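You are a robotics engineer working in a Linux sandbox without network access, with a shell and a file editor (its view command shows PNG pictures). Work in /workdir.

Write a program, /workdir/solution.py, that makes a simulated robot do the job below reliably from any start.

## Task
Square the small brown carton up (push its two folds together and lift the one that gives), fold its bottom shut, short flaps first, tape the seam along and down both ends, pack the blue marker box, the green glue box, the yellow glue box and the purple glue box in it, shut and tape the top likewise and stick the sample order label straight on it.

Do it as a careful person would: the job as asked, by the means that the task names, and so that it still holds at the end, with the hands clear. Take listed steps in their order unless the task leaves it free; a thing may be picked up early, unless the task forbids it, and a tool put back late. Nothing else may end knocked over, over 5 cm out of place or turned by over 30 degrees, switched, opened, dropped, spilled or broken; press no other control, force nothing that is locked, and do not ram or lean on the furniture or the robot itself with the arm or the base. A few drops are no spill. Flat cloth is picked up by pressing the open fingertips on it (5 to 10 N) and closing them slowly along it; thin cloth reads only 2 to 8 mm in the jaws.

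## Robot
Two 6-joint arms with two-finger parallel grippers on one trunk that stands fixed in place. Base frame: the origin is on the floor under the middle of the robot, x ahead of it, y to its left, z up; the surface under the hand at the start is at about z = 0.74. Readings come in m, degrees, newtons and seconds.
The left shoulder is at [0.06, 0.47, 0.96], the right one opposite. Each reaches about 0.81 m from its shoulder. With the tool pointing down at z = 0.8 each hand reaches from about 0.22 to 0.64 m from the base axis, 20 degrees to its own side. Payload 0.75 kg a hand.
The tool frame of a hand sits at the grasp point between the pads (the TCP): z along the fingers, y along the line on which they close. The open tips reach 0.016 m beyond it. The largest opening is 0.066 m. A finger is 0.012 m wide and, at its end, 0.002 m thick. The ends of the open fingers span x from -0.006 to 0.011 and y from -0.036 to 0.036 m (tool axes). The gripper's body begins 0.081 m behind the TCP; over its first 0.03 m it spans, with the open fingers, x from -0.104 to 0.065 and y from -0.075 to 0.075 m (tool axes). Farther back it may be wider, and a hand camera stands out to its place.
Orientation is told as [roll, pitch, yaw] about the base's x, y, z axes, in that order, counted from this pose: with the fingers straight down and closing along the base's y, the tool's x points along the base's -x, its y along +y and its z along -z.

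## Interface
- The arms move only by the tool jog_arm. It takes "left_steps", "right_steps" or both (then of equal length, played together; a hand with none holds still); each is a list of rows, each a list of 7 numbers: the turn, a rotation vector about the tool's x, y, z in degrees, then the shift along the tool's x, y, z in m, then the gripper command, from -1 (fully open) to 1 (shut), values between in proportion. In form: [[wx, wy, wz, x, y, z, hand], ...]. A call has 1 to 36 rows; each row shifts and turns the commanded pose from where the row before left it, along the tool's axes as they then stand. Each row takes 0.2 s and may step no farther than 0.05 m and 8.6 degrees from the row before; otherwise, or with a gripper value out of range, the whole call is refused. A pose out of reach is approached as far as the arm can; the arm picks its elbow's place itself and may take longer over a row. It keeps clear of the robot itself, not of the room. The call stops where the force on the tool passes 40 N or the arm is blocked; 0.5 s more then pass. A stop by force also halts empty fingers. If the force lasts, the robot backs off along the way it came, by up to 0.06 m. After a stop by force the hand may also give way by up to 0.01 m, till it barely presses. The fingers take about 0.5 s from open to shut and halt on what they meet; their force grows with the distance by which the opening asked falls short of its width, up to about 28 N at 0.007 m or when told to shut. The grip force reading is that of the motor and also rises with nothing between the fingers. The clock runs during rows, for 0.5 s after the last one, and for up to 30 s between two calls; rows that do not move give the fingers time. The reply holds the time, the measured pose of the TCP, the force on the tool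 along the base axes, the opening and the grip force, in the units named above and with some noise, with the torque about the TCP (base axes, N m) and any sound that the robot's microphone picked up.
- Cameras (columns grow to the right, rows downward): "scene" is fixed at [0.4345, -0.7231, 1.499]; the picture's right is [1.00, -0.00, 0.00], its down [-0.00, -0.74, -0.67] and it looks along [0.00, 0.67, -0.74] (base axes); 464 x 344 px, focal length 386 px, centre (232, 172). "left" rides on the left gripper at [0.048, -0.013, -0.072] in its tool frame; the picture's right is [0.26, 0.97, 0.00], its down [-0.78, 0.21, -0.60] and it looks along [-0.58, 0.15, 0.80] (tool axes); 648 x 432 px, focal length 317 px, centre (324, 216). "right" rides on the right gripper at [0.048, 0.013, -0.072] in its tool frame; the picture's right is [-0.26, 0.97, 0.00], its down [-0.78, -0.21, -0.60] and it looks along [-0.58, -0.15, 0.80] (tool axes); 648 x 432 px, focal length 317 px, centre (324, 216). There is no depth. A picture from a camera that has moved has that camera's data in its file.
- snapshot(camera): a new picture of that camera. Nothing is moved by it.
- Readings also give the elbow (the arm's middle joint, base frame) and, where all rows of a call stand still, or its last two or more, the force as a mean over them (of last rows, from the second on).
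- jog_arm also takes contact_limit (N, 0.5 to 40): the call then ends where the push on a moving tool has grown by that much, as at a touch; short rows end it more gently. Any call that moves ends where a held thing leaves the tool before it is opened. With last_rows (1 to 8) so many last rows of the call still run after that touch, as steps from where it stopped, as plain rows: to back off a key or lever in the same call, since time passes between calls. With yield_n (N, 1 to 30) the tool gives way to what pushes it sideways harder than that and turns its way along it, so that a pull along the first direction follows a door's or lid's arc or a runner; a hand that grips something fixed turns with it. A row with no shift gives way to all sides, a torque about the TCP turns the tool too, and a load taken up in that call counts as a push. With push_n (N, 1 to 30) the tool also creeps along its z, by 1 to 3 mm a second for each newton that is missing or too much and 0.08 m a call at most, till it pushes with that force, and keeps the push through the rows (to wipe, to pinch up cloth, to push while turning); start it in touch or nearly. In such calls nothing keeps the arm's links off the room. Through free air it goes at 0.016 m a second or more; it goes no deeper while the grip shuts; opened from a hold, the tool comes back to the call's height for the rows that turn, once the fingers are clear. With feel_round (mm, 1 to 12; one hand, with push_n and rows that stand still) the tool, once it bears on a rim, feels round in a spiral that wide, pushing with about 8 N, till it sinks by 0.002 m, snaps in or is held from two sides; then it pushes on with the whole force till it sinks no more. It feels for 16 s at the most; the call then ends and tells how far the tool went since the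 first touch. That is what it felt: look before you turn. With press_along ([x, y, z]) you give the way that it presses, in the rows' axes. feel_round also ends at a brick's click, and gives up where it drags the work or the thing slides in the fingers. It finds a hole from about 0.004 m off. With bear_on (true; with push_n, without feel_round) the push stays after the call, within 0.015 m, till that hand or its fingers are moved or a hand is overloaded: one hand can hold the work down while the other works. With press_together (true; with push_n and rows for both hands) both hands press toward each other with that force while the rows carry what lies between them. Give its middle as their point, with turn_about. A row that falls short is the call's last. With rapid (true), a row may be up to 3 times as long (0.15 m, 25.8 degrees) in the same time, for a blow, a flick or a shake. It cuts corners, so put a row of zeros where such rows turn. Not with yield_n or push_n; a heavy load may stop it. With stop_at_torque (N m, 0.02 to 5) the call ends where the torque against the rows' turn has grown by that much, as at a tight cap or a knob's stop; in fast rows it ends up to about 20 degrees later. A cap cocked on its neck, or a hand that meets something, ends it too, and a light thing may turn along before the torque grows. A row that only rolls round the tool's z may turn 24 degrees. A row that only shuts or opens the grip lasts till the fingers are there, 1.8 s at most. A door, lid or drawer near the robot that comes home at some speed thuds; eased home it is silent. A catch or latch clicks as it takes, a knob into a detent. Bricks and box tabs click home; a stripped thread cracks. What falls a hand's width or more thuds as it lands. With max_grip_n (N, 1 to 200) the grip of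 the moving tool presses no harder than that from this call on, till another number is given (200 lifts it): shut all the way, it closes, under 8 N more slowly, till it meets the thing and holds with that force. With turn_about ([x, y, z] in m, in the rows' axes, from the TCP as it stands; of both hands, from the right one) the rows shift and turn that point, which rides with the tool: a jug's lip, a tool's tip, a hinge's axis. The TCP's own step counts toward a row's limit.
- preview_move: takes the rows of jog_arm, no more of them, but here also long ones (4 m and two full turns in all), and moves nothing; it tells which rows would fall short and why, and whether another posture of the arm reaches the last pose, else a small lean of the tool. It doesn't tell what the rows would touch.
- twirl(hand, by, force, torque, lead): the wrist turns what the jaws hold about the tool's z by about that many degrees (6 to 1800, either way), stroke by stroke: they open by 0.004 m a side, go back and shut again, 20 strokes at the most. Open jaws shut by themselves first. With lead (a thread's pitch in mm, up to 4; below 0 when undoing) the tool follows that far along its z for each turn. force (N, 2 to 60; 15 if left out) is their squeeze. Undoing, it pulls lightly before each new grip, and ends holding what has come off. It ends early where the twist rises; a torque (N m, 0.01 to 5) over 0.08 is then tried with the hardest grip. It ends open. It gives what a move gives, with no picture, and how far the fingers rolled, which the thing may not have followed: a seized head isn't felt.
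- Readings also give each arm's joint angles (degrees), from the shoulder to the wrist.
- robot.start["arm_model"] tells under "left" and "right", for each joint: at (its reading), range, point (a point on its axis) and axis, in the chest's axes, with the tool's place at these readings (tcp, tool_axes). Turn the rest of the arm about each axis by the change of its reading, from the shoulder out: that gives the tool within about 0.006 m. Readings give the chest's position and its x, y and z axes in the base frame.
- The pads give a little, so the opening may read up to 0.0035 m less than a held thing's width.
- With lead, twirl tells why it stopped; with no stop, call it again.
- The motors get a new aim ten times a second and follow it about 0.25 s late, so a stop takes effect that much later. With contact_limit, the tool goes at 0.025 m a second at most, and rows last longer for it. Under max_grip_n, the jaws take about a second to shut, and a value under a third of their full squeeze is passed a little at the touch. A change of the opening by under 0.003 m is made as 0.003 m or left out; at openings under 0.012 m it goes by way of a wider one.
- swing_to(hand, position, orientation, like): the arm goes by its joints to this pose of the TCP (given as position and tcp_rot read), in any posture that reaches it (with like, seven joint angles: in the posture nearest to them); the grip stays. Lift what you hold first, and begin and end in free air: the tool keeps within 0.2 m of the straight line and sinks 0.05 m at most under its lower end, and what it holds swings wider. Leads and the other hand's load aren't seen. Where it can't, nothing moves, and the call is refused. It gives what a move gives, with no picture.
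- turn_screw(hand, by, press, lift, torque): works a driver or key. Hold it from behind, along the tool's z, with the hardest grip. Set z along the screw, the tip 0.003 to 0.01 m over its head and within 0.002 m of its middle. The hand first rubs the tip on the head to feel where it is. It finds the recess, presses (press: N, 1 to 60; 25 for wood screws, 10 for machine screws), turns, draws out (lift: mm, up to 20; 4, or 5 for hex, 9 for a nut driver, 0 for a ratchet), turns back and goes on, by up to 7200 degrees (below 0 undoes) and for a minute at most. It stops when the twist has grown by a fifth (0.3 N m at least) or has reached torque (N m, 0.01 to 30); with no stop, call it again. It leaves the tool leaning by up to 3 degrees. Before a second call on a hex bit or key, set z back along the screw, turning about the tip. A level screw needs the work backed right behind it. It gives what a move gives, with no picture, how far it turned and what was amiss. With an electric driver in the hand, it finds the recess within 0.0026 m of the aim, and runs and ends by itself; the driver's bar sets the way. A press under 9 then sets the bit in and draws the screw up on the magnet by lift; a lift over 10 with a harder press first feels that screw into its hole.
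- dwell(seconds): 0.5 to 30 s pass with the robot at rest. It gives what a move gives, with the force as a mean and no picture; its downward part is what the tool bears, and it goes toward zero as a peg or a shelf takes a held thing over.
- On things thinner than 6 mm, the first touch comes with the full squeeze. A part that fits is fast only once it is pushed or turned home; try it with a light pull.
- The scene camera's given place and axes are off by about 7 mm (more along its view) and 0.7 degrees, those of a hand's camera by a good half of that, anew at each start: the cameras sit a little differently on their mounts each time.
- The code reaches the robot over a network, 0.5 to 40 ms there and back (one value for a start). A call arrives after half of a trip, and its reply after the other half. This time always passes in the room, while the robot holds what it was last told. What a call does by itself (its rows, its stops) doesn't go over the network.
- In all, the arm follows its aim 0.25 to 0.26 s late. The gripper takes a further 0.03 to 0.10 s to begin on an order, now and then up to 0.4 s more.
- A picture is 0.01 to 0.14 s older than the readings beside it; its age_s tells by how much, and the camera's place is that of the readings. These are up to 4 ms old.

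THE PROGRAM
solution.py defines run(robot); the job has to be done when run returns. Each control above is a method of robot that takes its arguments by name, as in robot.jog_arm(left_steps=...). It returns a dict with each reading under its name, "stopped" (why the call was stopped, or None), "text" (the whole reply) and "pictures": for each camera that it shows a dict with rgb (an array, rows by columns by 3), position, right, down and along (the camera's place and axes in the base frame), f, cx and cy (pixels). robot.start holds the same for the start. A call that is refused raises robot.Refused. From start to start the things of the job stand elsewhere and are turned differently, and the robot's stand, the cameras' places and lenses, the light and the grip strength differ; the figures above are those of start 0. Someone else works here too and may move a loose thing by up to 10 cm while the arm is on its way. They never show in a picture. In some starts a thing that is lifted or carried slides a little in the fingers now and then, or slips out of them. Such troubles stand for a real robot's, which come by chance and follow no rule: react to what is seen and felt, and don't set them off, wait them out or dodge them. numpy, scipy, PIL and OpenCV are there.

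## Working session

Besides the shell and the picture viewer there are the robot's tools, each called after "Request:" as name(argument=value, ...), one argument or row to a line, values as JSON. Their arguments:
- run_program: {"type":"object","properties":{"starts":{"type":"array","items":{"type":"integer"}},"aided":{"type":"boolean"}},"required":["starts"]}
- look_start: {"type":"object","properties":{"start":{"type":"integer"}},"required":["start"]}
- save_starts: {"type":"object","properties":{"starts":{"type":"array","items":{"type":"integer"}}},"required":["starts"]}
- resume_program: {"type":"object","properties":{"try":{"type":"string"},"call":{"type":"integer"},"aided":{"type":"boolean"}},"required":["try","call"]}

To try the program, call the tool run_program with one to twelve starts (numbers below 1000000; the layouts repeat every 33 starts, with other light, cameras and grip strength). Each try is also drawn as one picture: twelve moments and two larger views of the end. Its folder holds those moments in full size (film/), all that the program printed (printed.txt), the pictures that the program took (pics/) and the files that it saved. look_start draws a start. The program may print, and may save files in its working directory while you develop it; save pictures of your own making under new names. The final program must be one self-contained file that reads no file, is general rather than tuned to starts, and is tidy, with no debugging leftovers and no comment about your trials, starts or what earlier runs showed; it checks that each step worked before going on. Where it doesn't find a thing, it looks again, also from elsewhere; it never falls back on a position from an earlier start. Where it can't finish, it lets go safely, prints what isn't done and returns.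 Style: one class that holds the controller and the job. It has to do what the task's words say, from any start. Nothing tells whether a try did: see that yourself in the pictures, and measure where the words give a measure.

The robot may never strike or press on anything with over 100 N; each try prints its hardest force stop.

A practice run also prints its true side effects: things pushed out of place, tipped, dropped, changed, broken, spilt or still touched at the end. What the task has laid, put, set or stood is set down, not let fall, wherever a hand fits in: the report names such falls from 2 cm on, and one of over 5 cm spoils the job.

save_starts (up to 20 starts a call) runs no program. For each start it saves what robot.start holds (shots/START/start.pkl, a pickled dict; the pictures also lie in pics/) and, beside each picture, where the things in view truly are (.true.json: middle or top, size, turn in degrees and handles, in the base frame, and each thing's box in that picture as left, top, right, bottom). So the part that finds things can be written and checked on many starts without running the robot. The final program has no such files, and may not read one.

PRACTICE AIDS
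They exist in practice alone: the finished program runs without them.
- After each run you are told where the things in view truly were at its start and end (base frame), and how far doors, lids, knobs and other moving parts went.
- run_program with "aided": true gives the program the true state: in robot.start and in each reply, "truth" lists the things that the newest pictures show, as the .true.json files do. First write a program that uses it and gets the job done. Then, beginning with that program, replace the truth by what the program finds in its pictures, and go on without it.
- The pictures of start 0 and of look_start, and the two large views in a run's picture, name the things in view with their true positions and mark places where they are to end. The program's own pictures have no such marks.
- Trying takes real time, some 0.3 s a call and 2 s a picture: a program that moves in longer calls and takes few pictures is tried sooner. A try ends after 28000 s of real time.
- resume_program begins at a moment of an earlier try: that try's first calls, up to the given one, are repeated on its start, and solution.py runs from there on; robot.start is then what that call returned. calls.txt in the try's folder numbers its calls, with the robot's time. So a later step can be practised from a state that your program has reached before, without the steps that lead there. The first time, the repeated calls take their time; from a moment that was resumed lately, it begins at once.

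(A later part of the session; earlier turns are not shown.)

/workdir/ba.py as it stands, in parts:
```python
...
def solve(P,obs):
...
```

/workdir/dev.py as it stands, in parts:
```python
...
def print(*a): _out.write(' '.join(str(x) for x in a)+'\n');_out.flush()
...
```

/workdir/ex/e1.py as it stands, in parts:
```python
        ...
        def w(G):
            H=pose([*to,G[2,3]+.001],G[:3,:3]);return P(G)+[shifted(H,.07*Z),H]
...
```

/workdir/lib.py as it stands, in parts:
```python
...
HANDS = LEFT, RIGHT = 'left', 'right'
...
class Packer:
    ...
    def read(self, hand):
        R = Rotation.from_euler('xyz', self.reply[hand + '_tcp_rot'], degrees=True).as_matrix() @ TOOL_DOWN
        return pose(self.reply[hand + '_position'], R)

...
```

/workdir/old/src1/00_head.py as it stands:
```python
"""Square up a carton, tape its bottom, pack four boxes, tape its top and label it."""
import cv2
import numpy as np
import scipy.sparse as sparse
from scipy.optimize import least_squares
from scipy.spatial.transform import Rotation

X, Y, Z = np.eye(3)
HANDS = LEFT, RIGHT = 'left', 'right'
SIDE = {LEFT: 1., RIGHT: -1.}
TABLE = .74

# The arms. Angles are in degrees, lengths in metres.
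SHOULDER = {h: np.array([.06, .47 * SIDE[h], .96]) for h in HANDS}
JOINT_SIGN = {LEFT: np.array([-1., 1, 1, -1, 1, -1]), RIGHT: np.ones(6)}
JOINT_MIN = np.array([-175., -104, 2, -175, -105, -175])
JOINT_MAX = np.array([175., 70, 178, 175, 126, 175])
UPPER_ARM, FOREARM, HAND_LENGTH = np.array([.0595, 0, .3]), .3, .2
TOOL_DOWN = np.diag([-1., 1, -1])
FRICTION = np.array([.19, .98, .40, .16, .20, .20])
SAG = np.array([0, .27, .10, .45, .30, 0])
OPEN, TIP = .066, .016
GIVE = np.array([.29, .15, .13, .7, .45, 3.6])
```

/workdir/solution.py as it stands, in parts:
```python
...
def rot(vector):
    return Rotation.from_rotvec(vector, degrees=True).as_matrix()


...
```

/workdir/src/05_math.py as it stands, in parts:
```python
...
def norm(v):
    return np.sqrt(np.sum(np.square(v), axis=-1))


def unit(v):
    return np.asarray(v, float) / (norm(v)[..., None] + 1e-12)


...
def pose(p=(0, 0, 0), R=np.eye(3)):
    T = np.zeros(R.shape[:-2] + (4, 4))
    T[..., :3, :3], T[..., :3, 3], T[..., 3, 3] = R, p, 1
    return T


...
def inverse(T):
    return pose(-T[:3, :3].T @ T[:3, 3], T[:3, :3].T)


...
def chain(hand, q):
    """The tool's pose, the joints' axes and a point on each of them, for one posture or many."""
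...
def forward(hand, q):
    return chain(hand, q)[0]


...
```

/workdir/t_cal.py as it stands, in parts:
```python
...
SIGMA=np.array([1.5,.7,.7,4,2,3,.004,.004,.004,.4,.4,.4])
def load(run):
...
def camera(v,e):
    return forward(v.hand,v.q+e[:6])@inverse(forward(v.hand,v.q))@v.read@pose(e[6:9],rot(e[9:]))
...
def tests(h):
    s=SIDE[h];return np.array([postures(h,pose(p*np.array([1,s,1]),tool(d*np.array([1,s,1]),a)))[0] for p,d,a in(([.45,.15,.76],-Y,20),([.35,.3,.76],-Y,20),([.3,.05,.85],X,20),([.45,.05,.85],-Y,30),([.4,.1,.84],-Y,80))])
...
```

```bash
cd /workdir; cat > t_cal2.py <<'E'
from t_cal import *
REF={'26':([1.2,.65,-.64,-4.02,.79,.34],[.92,.75,-.53,-2.2,-.06,2.63]),'19':([-1.29,-.39,.43,4.3,.79,-.45],[-.99,-.46,.57,3.06,.6,-.17]),'13':([2.36,.27,-.73,-5.26,-2.73,2.14],[-.9,-.46,-.03,.74,-.3,-3.09])}
def matches(views):
    out=[]
    for (i,a),(j,b) in combinations(enumerate(views),2):
        alike=a.keys@b.keys.T;best=alike.argmax(1);second,top=np.partition(alike,-2)[:,-2:].T
        ra,rb=unit(a.rays@a.read[:3,:3].T),unit(b.rays[best]@b.read[:3,:3].T)
        k=np.flatnonzero((alike.argmax(0)[best]==np.arange(len(best)))&(1-top<.6*(1-second))&(np.abs(np.cross(ra,rb)@unit(a.read[:3,3]-b.read[:3,3]))<.2))
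        if len(k)>=12:
            good=cv2.findEssentialMat(a.rays[k,:2],b.rays[best[k],:2],np.eye(3),cv2.USAC_ACCURATE,.999,1/a.f)[1]
            if good is not None and good.sum()>=10:
                k=k[good.ravel()>0];out.append((np.tile([i,j],(len(k),1)),unit(np.stack([a.rays[k],b.rays[best[k]]],1))))
    return map(np.concatenate,zip(*out))
def calibrate(views):
    pairs,rays=matches(views)
    def misses(x):
        errors=dict(zip(HANDS,x.reshape(2,-1)*SIGMA));T=np.array([camera(v,errors[v.hand]) for v in views])[pairs]
        d=np.einsum('nkij,nkj->nki',T[...,:3,:3],rays);base=unit(T[:,0,:3,3]-T[:,1,:3,3]);n=np.cross(base[:,None],d)
        return 317*np.sum(n[:,0]*d[:,1],1)/norm(n.reshape(-1,6))
    x=np.zeros(24)
    for scale in np.r_[np.geomspace(30,.5,12),[.5]*4]:
        m=misses(x);w=1/np.hypot(scale,m)
        J=np.array([misses(x+1e-3*e)-m for e in np.eye(24)]).T*1e3*w[:,None]
        x=x-np.linalg.solve(J.T@J+np.eye(24),J.T@(m*w)+x)
    return dict(zip(HANDS,x.reshape(2,-1)*SIGMA)),np.median(abs(m)),len(m),np.linalg.inv(J.T@J+np.eye(24))
if __name__=='__main__':
  for run in ('014_start26','014_start19','014_start13'):
    V=load(run);t=time.time();ref,med,n,C=calibrate(V);R=dict(zip(HANDS,np.array(REF[run[-2:]])))
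    df=lambda e,ref:[np.abs((forward(h,tests(h)+e[h][:6])-forward(h,tests(h)+ref[h][:6]))[:,:3,3]).max(0)*1e3 for h in HANDS]
    print(run,med,n,time.time()-t,[ref[h]*np.r_[[1]*6,[1e3]*3,[1]*3] for h in HANDS],df(ref,R))
    for k,N in product(range(2),(6,9,12)):
        S=[v for h in HANDS for v in [v for v in V if v.hand==h][k::36//N]];t=time.time();e,med,n,C=calibrate(S)
        print('  ',N,'%.2f'%med,n,'%.1fs'%(time.time()-t),df(e,ref))
E
python3 t_cal2.py
```

```text
014_start26 0.18891215233073003 64420 29.393776655197144 [array([ 1.33,  0.4 , -0.58, -4.03,  0.92,  0.79,  6.4 ,  0.39,  9.67, -0.03, -0.35,  0.38]), array([ 0.93,  0.27, -0.26, -2.12,  0.04,  2.82,  4.2 , -3.46, -5.11,  0.21, -0.01, -0.28])] [array([1.24, 1.01, 2.18]), array([0.86, 0.88, 3.32])]
   6 0.16 3749 1.6s [array([0.94, 1.07, 0.89]), array([0.32, 0.49, 0.88])]
   9 0.17 4004 2.4s [array([0.27, 0.08, 0.35]), array([0.19, 0.36, 0.67])]
   12 0.17 10719 4.5s [array([0.23, 0.27, 0.27]), array([0.21, 0.13, 0.36])]
   6 0.19 990 1.2s [array([1.07, 1.08, 1.09]), array([1.24, 0.63, 0.9 ])]
   9 0.20 2824 2.0s [array([1.6 , 1.05, 1.21]), array([1.04, 0.49, 0.73])]
   12 0.20 5085 3.6s [array([0.16, 0.34, 0.18]), array([0.23, 0.25, 0.29])]
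014_start19 0.2153401520762735 79507 24.471888780593872 [array([-1.84,  0.26,  0.21,  4.12,  0.58, -1.5 ,  0.52,  0.25,  3.64,  0.21,  0.49, -1.02]), array([-0.8 ,  0.36, -0.06,  2.94,  0.4 , -0.24,  1.54, -4.91, -0.11,  0.08, -0.09,  0.01])] [array([4.82, 4.43, 5.41]), array([2.06, 3.43, 5.08])]
   6 0.19 2022 1.2s [array([1.3 , 1.65, 0.13]), array([0.83, 1.07, 1.07])]
   9 0.18 5435 2.4s [array([0.7 , 1.11, 0.4 ]), array([0.72, 1.03, 0.41])]
   12 0.20 7753 3.7s [array([0.26, 0.17, 1.04]), array([0.24, 0.38, 0.72])]
   6 0.18 2506 1.3s [array([2.8 , 3.41, 2.65]), array([0.94, 1.91, 2.32])]
   9 0.18 4182 2.1s [array([2.23, 2.02, 2.66]), array([0.19, 0.64, 1.78])]
   12 0.22 8656 3.7s [array([0.72, 1.1 , 1.27]), array([0.41, 0.14, 0.56])]
014_start13 0.22200180450794035 96656 38.18681049346924 [array([ 2.2 , -0.33, -0.46, -5.16, -2.73,  4.16,  1.88,  1.06,  1.24, -0.42, -1.23,  1.55]), array([-0.76, -0.48, -0.27,  0.7 , -0.2 , -6.17,  2.52, -2.51,  2.71,  0.43, -1.84,  2.31])] [array([1.19, 1.15, 4.48]), array([1.08, 1.68, 1.46])]
   6 0.17 3211 1.7s [array([0.95, 1.16, 1.85]), array([0.64, 0.45, 0.72])]
   9 0.18 6389 3.2s [array([0.28, 0.49, 0.84]), array([0.51, 0.79, 0.63])]
   12 0.22 13277 5.2s [array([0.78, 0.65, 0.18]), array([0.22, 0.54, 1.22])]
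   6 0.19 1798 1.5s [array([0.66, 0.9 , 0.99]), array([0.2 , 0.44, 0.21])]
   9 0.22 4185 2.5s [array([0.95, 0.26, 0.62]), array([0.26, 0.49, 2.24])]
   12 0.21 9878 4.7s [array([0.65, 1.17, 0.28]), array([0.36, 0.94, 0.86])]
```

```bash
cd /workdir; cat > t_cal3.py <<'E'
from t_cal2 import *
def torque(h,q):
    T,axes,o=chain(h,q);w=o[3]+.08*T[:3,2]
    return np.sum(axes*np.cross(w-o,-9.81*Z),1)
def solve(views,pairs,rays,sig,x=None,table=0):
    n=len(sig);G=[torque(v.hand,v.q) for v in views]
    Q=np.array([v.q for v in views]);rel=np.array([inverse(forward(v.hand,v.q))@v.read for v in views]);H=np.array([v.hand for v in views]);G=np.array(G)
    def cams(x):
        T=np.zeros((len(views),4,4))
        for h,e in zip(HANDS,x.reshape(2,-1)*sig):
            k=H==h;dq=e[:6]+G[k]*np.array([0,e[12],e[13],e[14],e[15],0])
            T[k]=forward(h,Q[k]+dq)@rel[k]@pose(e[6:9],rot(e[9:12]))
        return T
    def misses(x,z=False):
        T=cams(x)[pairs];o=T[...,:3,3]
        d=np.einsum('nkij,nkj->nki',T[...,:3,:3],rays);b=o[:,1]-o[:,0];nn=np.cross(unit(b)[:,None],d)
        m=317*np.sum(nn[:,0]*d[:,1],1)/norm(nn.reshape(-1,6))
        c=np.cross(d[:,0],d[:,1]);P=o[:,0]+d[:,0]*(np.sum(np.cross(b,d[:,1])*c,1)/np.sum(c*c,1))[:,None]
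        return (m,P,norm(c)) if z else m
    scales=np.r_[np.geomspace(30,.5,10),[.5]*4] if x is None else [.5]*6
    x=np.zeros(2*n) if x is None else x
    for scale in scales:
        m=misses(x);w=1/np.hypot(scale,m)
        J=np.array([misses(x+1e-3*e)-misses(x-1e-3*e) for e in np.eye(2*n)]).T*500*w[:,None]
        x=x-np.linalg.solve(J.T@J+np.eye(2*n),J.T@(m*w)+x)
    m,P,par=misses(x,True);k=(abs(m)<.5)&(par>.25)&(P[:,0]>.3)&(P[:,0]<.7)&(abs(P[:,1])<.5)&(abs(P[:,2]-.74)<.012)
    A=np.c_[np.ones(k.sum()),P[k,0]-.45,P[k,1]];pl=least_squares(lambda p:A@p-P[k,2]+.74,np.zeros(3),loss='cauchy',f_scale=.001).x
    print('  cost %.0f med %.3f'%(np.log1p((m/.5)**2).sum(),np.median(abs(m))),'table n',k.sum(),pl*[1e3,1e3,1e3])
    for e in x.reshape(2,-1)*sig: print('    ',e*np.r_[[1]*6,[1e3]*3,[1]*7])
    return x
if __name__=='__main__':
  for run in ('014_start26','014_start19','014_start13'):
    V=load(run);pairs,rays=matches(V);k=np.random.default_rng(0).permutation(len(pairs))[:15000];pairs,rays=pairs[k],rays[k];print(run)
    x=solve(V,pairs,rays,np.r_[SIGMA,[1e-6]*4]);x=x.reshape(2,-1);x[:,12:]=0;solve(V,pairs,rays,np.r_[SIGMA,[.5]*4],x.ravel())
E
python3 t_cal3.py
```

```text
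014_start26
  cost 6914 med 0.189 table n 314 [  7.34  13.05 -18.03]
     [ 1.34  0.4  -0.58 -4.03  0.92  0.36  6.11  0.29  9.72 -0.04 -0.1   0.04 -0.   -0.    0.   -0.  ]
     [ 0.93  0.26 -0.26 -2.13  0.04  2.62  4.38 -3.45 -5.12  0.21 -0.12 -0.12  0.    0.   -0.    0.  ]
  cost 6793 med 0.182 table n 301 [  8.    11.5  -21.37]
     [ 1.33  0.25 -0.51 -4.01  0.92  0.37  6.21  0.16  9.91 -0.04 -0.11  0.06  0.01  0.01  0.11  0.05]
     [ 0.97  0.14 -0.2  -2.13  0.02  2.56  4.53 -3.32 -5.    0.22 -0.17 -0.07  0.01  0.   -0.03 -0.01]
014_start19
  cost 6736 med 0.216 table n 257 [  6.83  -0.17 -10.02]
     [-1.83  0.26  0.21  4.12  0.58 -0.56  1.33  0.26  3.64  0.21 -0.08 -0.27  0.    0.   -0.   -0.  ]
     [-0.8   0.35 -0.06  2.94  0.4  -0.2   1.57 -4.94 -0.08  0.08 -0.07 -0.01 -0.   -0.    0.    0.  ]
  cost 6427 med 0.201 table n 250 [  7.57  -0.95 -10.06]
     [-1.73  0.1   0.29  4.11  0.59 -0.34  1.33  0.57  3.35  0.2  -0.2  -0.08  0.03 -0.01 -0.15 -0.11]
     [-0.84  0.33 -0.09  2.97  0.42 -0.24  1.45 -4.72 -0.65  0.09 -0.09  0.03 -0.01  0.02  0.1   0.04]
014_start13
  cost 7328 med 0.223 table n 88 [ 8.65 38.13 -9.64]
     [ 2.2  -0.35 -0.44 -5.16 -2.73  2.55  0.47  1.    1.28 -0.42 -0.25  0.26  0.   -0.   -0.   -0.  ]
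     [-0.75 -0.5  -0.25  0.7  -0.2  -3.71  0.34 -2.52  2.74  0.43 -0.38  0.34 -0.   -0.    0.    0.  ]
  cost 6737 med 0.200 table n 84 [  9.13  41.24 -12.77]
     [ 2.21 -0.51 -0.09 -5.19 -2.71  2.62  0.45  1.79  0.13 -0.4  -0.31  0.27  0.05 -0.09 -0.15 -0.15]
     [-0.67 -0.54 -0.25  0.72 -0.2  -3.09 -0.28 -2.68  3.14  0.44 -0.01 -0.14 -0.    0.02  0.16  0.1 ]
```

```bash
cd /workdir && ls && wc -l src/*.py ex/*.py dev.py
```

```text
an1.py
an2.py
an3.py
an4.py
an5.py
an6.py
an7.py
an8.py
an9.py
b.sh
ba.py
crop.py
ctl0.py
dev.py
dry.py
ex
go.sh
kin.py
lib.py
lst.py
mk.py
mont.py
o.sh
old
pics
runs
sh.sh
shots
solution.py
src
start0
t_cal.py
t_cal2.py
t_cal3.py
top.py
v
vt.py
   27 src/00_head.py
  138 src/05_math.py
  145 src/10_motion.py
   47 ex/_.py
   26 ex/a1.py
   28 ex/a10.py
   27 ex/a11.py
   26 ex/a12.py
   24 ex/a2.py
   22 ex/a3.py
   14 ex/a4.py
   17 ex/a5.py
   18 ex/a6.py
   22 ex/a7.py
   25 ex/a8.py
   10 ex/a9.py
   16 ex/b1.py
   19 ex/b2.py
   21 ex/c1.py
   10 ex/c2.py
   23 ex/c3.py
   17 ex/c4.py
   25 ex/c5.py
    9 ex/c6.py
   13 ex/c7.py
   11 ex/c8.py
    7 ex/c9.py
   22 ex/cal.py
   24 ex/d1.py
    5 ex/d2.py
    7 ex/d3.py
    9 ex/d4.py
   24 ex/d5.py
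   15 ex/d6.py
   12 ex/d7.py
   23 ex/d8.py
   51 ex/e1.py
   67 ex/e2.py
   70 ex/e3.py
   25 ex/g1.py
   17 ex/g2.py
   25 ex/g3.py
   22 ex/g4.py
    6 ex/gc.py
  128 ex/h.py
   57 dev.py
 1396 total
```

```bash
cd /workdir && cat src/00_head.py src/05_math.py src/10_motion.py
```

```text
"""Square up a carton, tape its bottom, pack four boxes, tape its top and label it."""
from functools import partial
from itertools import combinations, product
from types import SimpleNamespace

import cv2
import numpy as np
from scipy.sparse import coo_matrix, csgraph
from scipy.optimize import least_squares
from scipy.spatial.transform import Rotation

X, Y, Z = np.eye(3)
HANDS = LEFT, RIGHT = 'left', 'right'
SIDE = {LEFT: 1., RIGHT: -1.}
TABLE = .74

# The arms. Angles are in degrees, lengths in metres.
SHOULDER = {h: np.array([.06, .47 * SIDE[h], .96]) for h in HANDS}
JOINT_SIGN = {LEFT: np.array([-1., 1, 1, -1, 1, -1]), RIGHT: np.ones(6)}
JOINT_MIN = np.array([-175., -104, 2, -175, -105, -175])
JOINT_MAX = np.array([175., 70, 178, 175, 126, 175])
UPPER_ARM, FOREARM, HAND_LENGTH = np.array([.0595, 0, .3]), .3, .2
TOOL_DOWN = np.diag([-1., 1, -1])
FRICTION = np.array([.19, .98, .40, .16, .20, .20])
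SAG = np.array([0, .27, .10, .45, .30, 0])
OPEN, TIP = .066, .016
GIVE = np.array([.29, .15, .13, .7, .45, 3.6])


class Trouble(Exception):
    """A step did not work."""


# ---- Geometry


def sin(a):
    return np.sin(np.radians(a))


def cos(a):
    return np.cos(np.radians(a))


def atan(y, x):
    return np.degrees(np.arctan2(y, x))


def wrap(a, period=360.):
    return (a + period / 2) % period - period / 2


def norm(v):
    return np.sqrt(np.sum(np.square(v), axis=-1))


def unit(v):
    return np.asarray(v, float) / (norm(v)[..., None] + 1e-12)


def spin(axis, a):
    R, i, j = np.zeros(np.shape(a) + (3, 3)), (axis + 1) % 3, (axis + 2) % 3
    R[..., axis, axis], R[..., i, i], R[..., j, i] = 1, cos(a), sin(a)
    R[..., j, j], R[..., i, j] = R[..., i, i], -R[..., j, i]
    return R


rx, ry, rz = (partial(spin, axis) for axis in range(3))


def rot(vector):
    return cv2.Rodrigues(np.radians(vector))[0]


def rotvec(R):
    return np.degrees(cv2.Rodrigues(R)[0].ravel())


def frame(z, x):
    """The axes whose z is given and whose x is as near as can be to the given one."""
    z = unit(z)
    x = unit(np.asarray(x, float) - z * np.dot(x, z))
    return np.column_stack([x, np.cross(z, x), z])


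def pose(p=(0, 0, 0), R=np.eye(3)):
    T = np.zeros(R.shape[:-2] + (4, 4))
    T[..., :3, :3], T[..., :3, 3], T[..., 3, 3] = R, p, 1
    return T


def flat_pose(x, y, yaw, z=TABLE):
    return pose([x, y, z], rz(yaw))


def heading(T):
    return atan(T[1, 0], T[0, 0])


def inverse(T):
    return pose(-T[:3, :3].T @ T[:3, 3], T[:3, :3].T)


def carry(T, points):
    points = np.asarray(points, float)
    return points @ T[..., :3, :3].swapaxes(-1, -2) + (T[..., None, :3, 3] if points.ndim > 1 else T[..., :3, 3])


def shifted(T, step):
    return pose(T[:3, 3] + step, T[:3, :3])


def turned(T, vector, about):
    R = rot(vector)
    return pose(about - R @ about, R) @ T


def blend(A, B, t):
    return pose(A[:3, 3] + t * (B[:3, 3] - A[:3, 3]), A[:3, :3] @ rot(t * rotvec(A[:3, :3].T @ B[:3, :3])))


def apart(A, B):
    return norm(A[:3, 3] - B[:3, 3]), norm(rotvec(A[:3, :3].T @ B[:3, :3]))


# ---- The arms


def chain(hand, q):
    """The tool's pose, the joints' axes and a point on each of them, for one posture or many."""
    q = np.moveaxis(q * JOINT_SIGN[hand], -1, 0)
    waist = rz(q[0])
    upper, fore = waist @ ry(q[1]), waist @ ry(q[1] + q[2])
    rolled = fore @ rz(q[3])
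    tool = rolled @ ry(q[4]) @ rz(q[5])
    elbow = SHOULDER[hand] + upper @ UPPER_ARM
    shoulder, wrist = np.broadcast_to(SHOULDER[hand], elbow.shape), elbow + fore[..., 2] * FOREARM
    axes = np.stack([waist[..., 2], waist[..., 1], waist[..., 1], fore[..., 2], rolled[..., 1], tool[..., 2]], -2)
    return (pose(wrist + tool[..., 2] * HAND_LENGTH, tool), axes * JOINT_SIGN[hand][:, None],
            np.stack([shoulder] * 2 + [elbow] + [wrist] * 3, -2))


def forward(hand, q):
    return chain(hand, q)[0]


def postures(hand, T, margin=0.):
    """All joint angles, with the elbow up, that put the tool at T."""
    wrist = T[:3, 3] - T[:3, 2] * HAND_LENGTH - SHOULDER[hand]
    upper, offset = norm(UPPER_ARM), atan(UPPER_ARM[0], UPPER_ARM[2])
    c = (wrist @ wrist - upper ** 2 - FOREARM ** 2) / (2 * upper * FOREARM)
    if abs(c) > cos(4 * margin):
        return []
    bend = np.degrees(np.arccos(c))
    q1, q3 = atan(wrist[1], wrist[0]), bend + offset
    q2 = atan(norm(wrist[:2]), wrist[2]) - atan(FOREARM * sin(bend), upper + FOREARM * c) - offset
    M = (rz(q1) @ ry(q2 + q3)).T @ T[:3, :3]
    q5 = atan(norm(M[:2, 2]), M[2, 2])
    both = [np.array([q1, q2, q3, atan(s * M[1, 2], s * M[0, 2]), s * q5, atan(s * M[2, 1], -s * M[2, 0])])
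            * JOINT_SIGN[hand] for s in (1, -1)]
    return [q for q in both if (q >= JOINT_MIN + margin).all() and (q <= JOINT_MAX - margin).all()]


def nearest_posture(hand, T, q, margin=0.):
    return min(postures(hand, T, margin), key=lambda p: np.abs(p - q).sum(), default=None)


class Packer:
    """The controller and the job."""

    def __init__(self, robot):
        self.robot = robot
        self.reply = robot.start
        self.zero = {h: np.zeros(6) for h in HANDS}
        self.aim = {h: self.read(h) for h in HANDS}
        self.goal = {h: self.joints(h) for h in HANDS}
        self.lead = {h: np.zeros(6) for h in HANDS}
        self.trim = {h: np.zeros(6) for h in HANDS}
        self.gap = {h: OPEN for h in HANDS}
        self.load = {h: (0., np.zeros(3)) for h in HANDS}
        self.push = {h: np.zeros(3) for h in HANDS}
        self.point = {h: TIP * Z for h in HANDS}

    # ---- Readings and motion

    def call(self, name, **arguments):
        reply = getattr(self.robot, name)(**arguments)
        if 'left_position' in reply:
            self.reply = reply
        return reply

    def read(self, hand):
        R = Rotation.from_euler('xyz', self.reply[hand + '_tcp_rot'], degrees=True).as_matrix() @ TOOL_DOWN
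        return pose(self.reply[hand + '_position'], R)

    def joints(self, hand):
        return np.delete(self.reply[hand + '_joint angles'], 2) + self.zero[hand]

    def tool(self, hand):
        """Where the tool truly is."""
        q = self.joints(hand)
        return forward(hand, q) @ inverse(forward(hand, q - self.zero[hand])) @ self.read(hand)

    def target(self, hand):
        return forward(hand, self.goal[hand])

    def force(self, hand):
        return np.array(self.reply[hand + '_ft_force'])

    def opening(self, hand):
        return self.reply[hand + '_finger_gap']

    def command(self, hand):
        """The pose to ask for so that the arm gets to its goal despite friction, sag and its zero errors."""
        T, axes, origins = chain(hand, self.goal[hand])
        mass, centre = self.load[hand]
        own, held, pushing = (np.sum(axes * np.cross(point - origins, force), axis=1) for point, force in (
            (origins[3] + .08 * T[:3, 2], 9.81 * Z), (carry(T, centre), 9.81 * mass * Z),
            (carry(T, self.point[hand]), self.push[hand])))
        q = self.goal[hand] - self.zero[hand] + FRICTION * self.lead[hand] + self.trim[hand]
        return forward(hand, np.clip(q + SAG * own + GIVE * (held + pushing), JOINT_MIN + .1, JOINT_MAX - .1))

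    def play(self, paths, hold=1, gaps=None, pushes=None, **options):
        """Follow lists of joint angles, one for each row. Returns why the robot stopped, or None."""
        count = max(len(p) for p in paths.values()) + hold
        gaps = {h: (self.gap[h], (gaps or {}).get(h, self.gap[h])) for h in paths}
        pushes = {h: (self.push[h], (pushes or {}).get(h, self.push[h])) for h in paths}
        for first in range(0, count, 36):
            steps = {}
            for hand, path in paths.items():
                rows = steps[hand + '_steps'] = []
                for k in range(first, min(first + 36, count)):
                    q = path[min(k, len(path) - 1)]
                    step, self.goal[hand] = q - self.goal[hand], q
                    share = min(1, (k + 1) / len(path))
                    self.gap[hand], self.push[hand] = (a + share * (b - a) for a, b in (gaps[hand], pushes[hand]))
                    self.lead[hand] = np.clip(self.lead[hand] + step / .06, -1, 1)
                    self.trim[hand] = self.trim[hand] * np.exp(-np.abs(step).max() / 15)
                    aim = self.command(hand)
                    far, turn = apart(self.aim[hand], aim)
                    aim = blend(self.aim[hand], aim, 1 / max(1, far / .0495, turn / 8.5))
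                    row, self.aim[hand] = inverse(self.aim[hand]) @ aim, aim
                    rows.append([*rotvec(row[:3, :3]).tolist(), *row[:3, 3].tolist(), 1 - 2 * self.gap[hand] / OPEN])
            stopped = self.call('jog_arm', **steps, **options)['stopped']
            if stopped:
                for hand in paths:
                    self.adopt(hand)
                return stopped
        return None

    def adopt(self, hand):
        self.goal[hand], self.lead[hand], self.trim[hand] = self.joints(hand), np.zeros(6), np.zeros(6)
        self.push[hand] = np.zeros(3)
        self.aim[hand] = self.command(hand)

    def move(self, ways, speed=.12, turn=30., **options):
        """Take the tools along straight lines through their poses, in step with each other."""
        ways = {h: [self.target(h)] + (way if isinstance(way, list) else [way]) for h, way in ways.items()}
        paths = {h: [self.goal[h]] for h in ways}
        for leg in range(1, max(len(way) for way in ways.values())):
            ends = {h: (way[min(leg - 1, len(way) - 1)], way[min(leg, len(way) - 1)]) for h, way in ways.items()}
            seconds = max(max(far / speed, angle / turn) for far, angle in (apart(*e) for e in ends.values()))
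            rows = max(1, int(np.ceil(seconds / .2 - 1e-6)))
            for hand, path in paths.items():
                for k in range(1, rows + 1):
                    q = nearest_posture(hand, blend(*ends[hand], k / rows), path[-1])
                    if q is None or np.abs(q - path[-1]).max() > 40:
                        raise Trouble(f'the {hand} arm cannot follow its way')
                    path.append(q)
        return self.play({h: path[1:] for h, path in paths.items()}, **options)

    def sweep(self, ways, **options):
        """Take the arms through lists of joint angles."""
        paths = {}
        for hand, way in ways.items():
            paths[hand], start = [], self.goal[hand]
            for end in way:
                marks = [forward(hand, q) for q in np.linspace(start, end, 9)]
                far, angle = np.max([apart(a, b) for a, b in zip(marks, marks[1:])], axis=0) * 8
                rows = int(max(far / .04, angle / 7.5, np.abs(end - start).max() / 9)) + 1
                paths[hand] += list(np.linspace(start, end, rows + 1)[1:])
                start = end
        return self.play(paths, **options)

    def settle(self, hands, tolerance=.0015, tries=3):
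        """In free air, take out what is left between the goal and the arm."""
        for _ in range(tries):
            off = [h for h in hands if apart(self.tool(h), self.target(h))[0] > tolerance]
            if not off:
                return
            for hand in off:
                q = nearest_posture(hand, self.tool(hand), self.goal[hand])
                error = self.goal[hand] - (self.joints(hand) if q is None or abs(q[4]) < 15 else q)
                wrong = np.abs(error) > tolerance * np.array([45, 45, 60, 100, 100, 200])
                behind = np.sign(error) == np.sign(self.lead[hand])
                self.trim[hand] = self.trim[hand] + wrong * error * np.where(behind, 1, .5)
                self.lead[hand] = np.where(wrong, np.sign(error), self.lead[hand])
            self.play({h: [self.goal[h]] for h in off})

    def anchor(self, hand):
        """In free air, make the robot's commanded pose known again."""
        aim = self.command(hand)
        angles = Rotation.from_matrix(aim[:3, :3] @ TOOL_DOWN).as_euler('xyz', degrees=True)
        like = np.insert(self.goal[hand] - self.zero[hand], 2, 0)
        self.call('swing_to', hand=hand, position=aim[:3, 3].tolist(), orientation=angles.tolist(), like=like.tolist())
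        self.aim[hand] = aim

    def grip(self, gaps, rows=4, **options):
        self.gap.update(gaps)
        return self.play({h: [self.goal[h]] for h in gaps}, hold=rows, **options)
```

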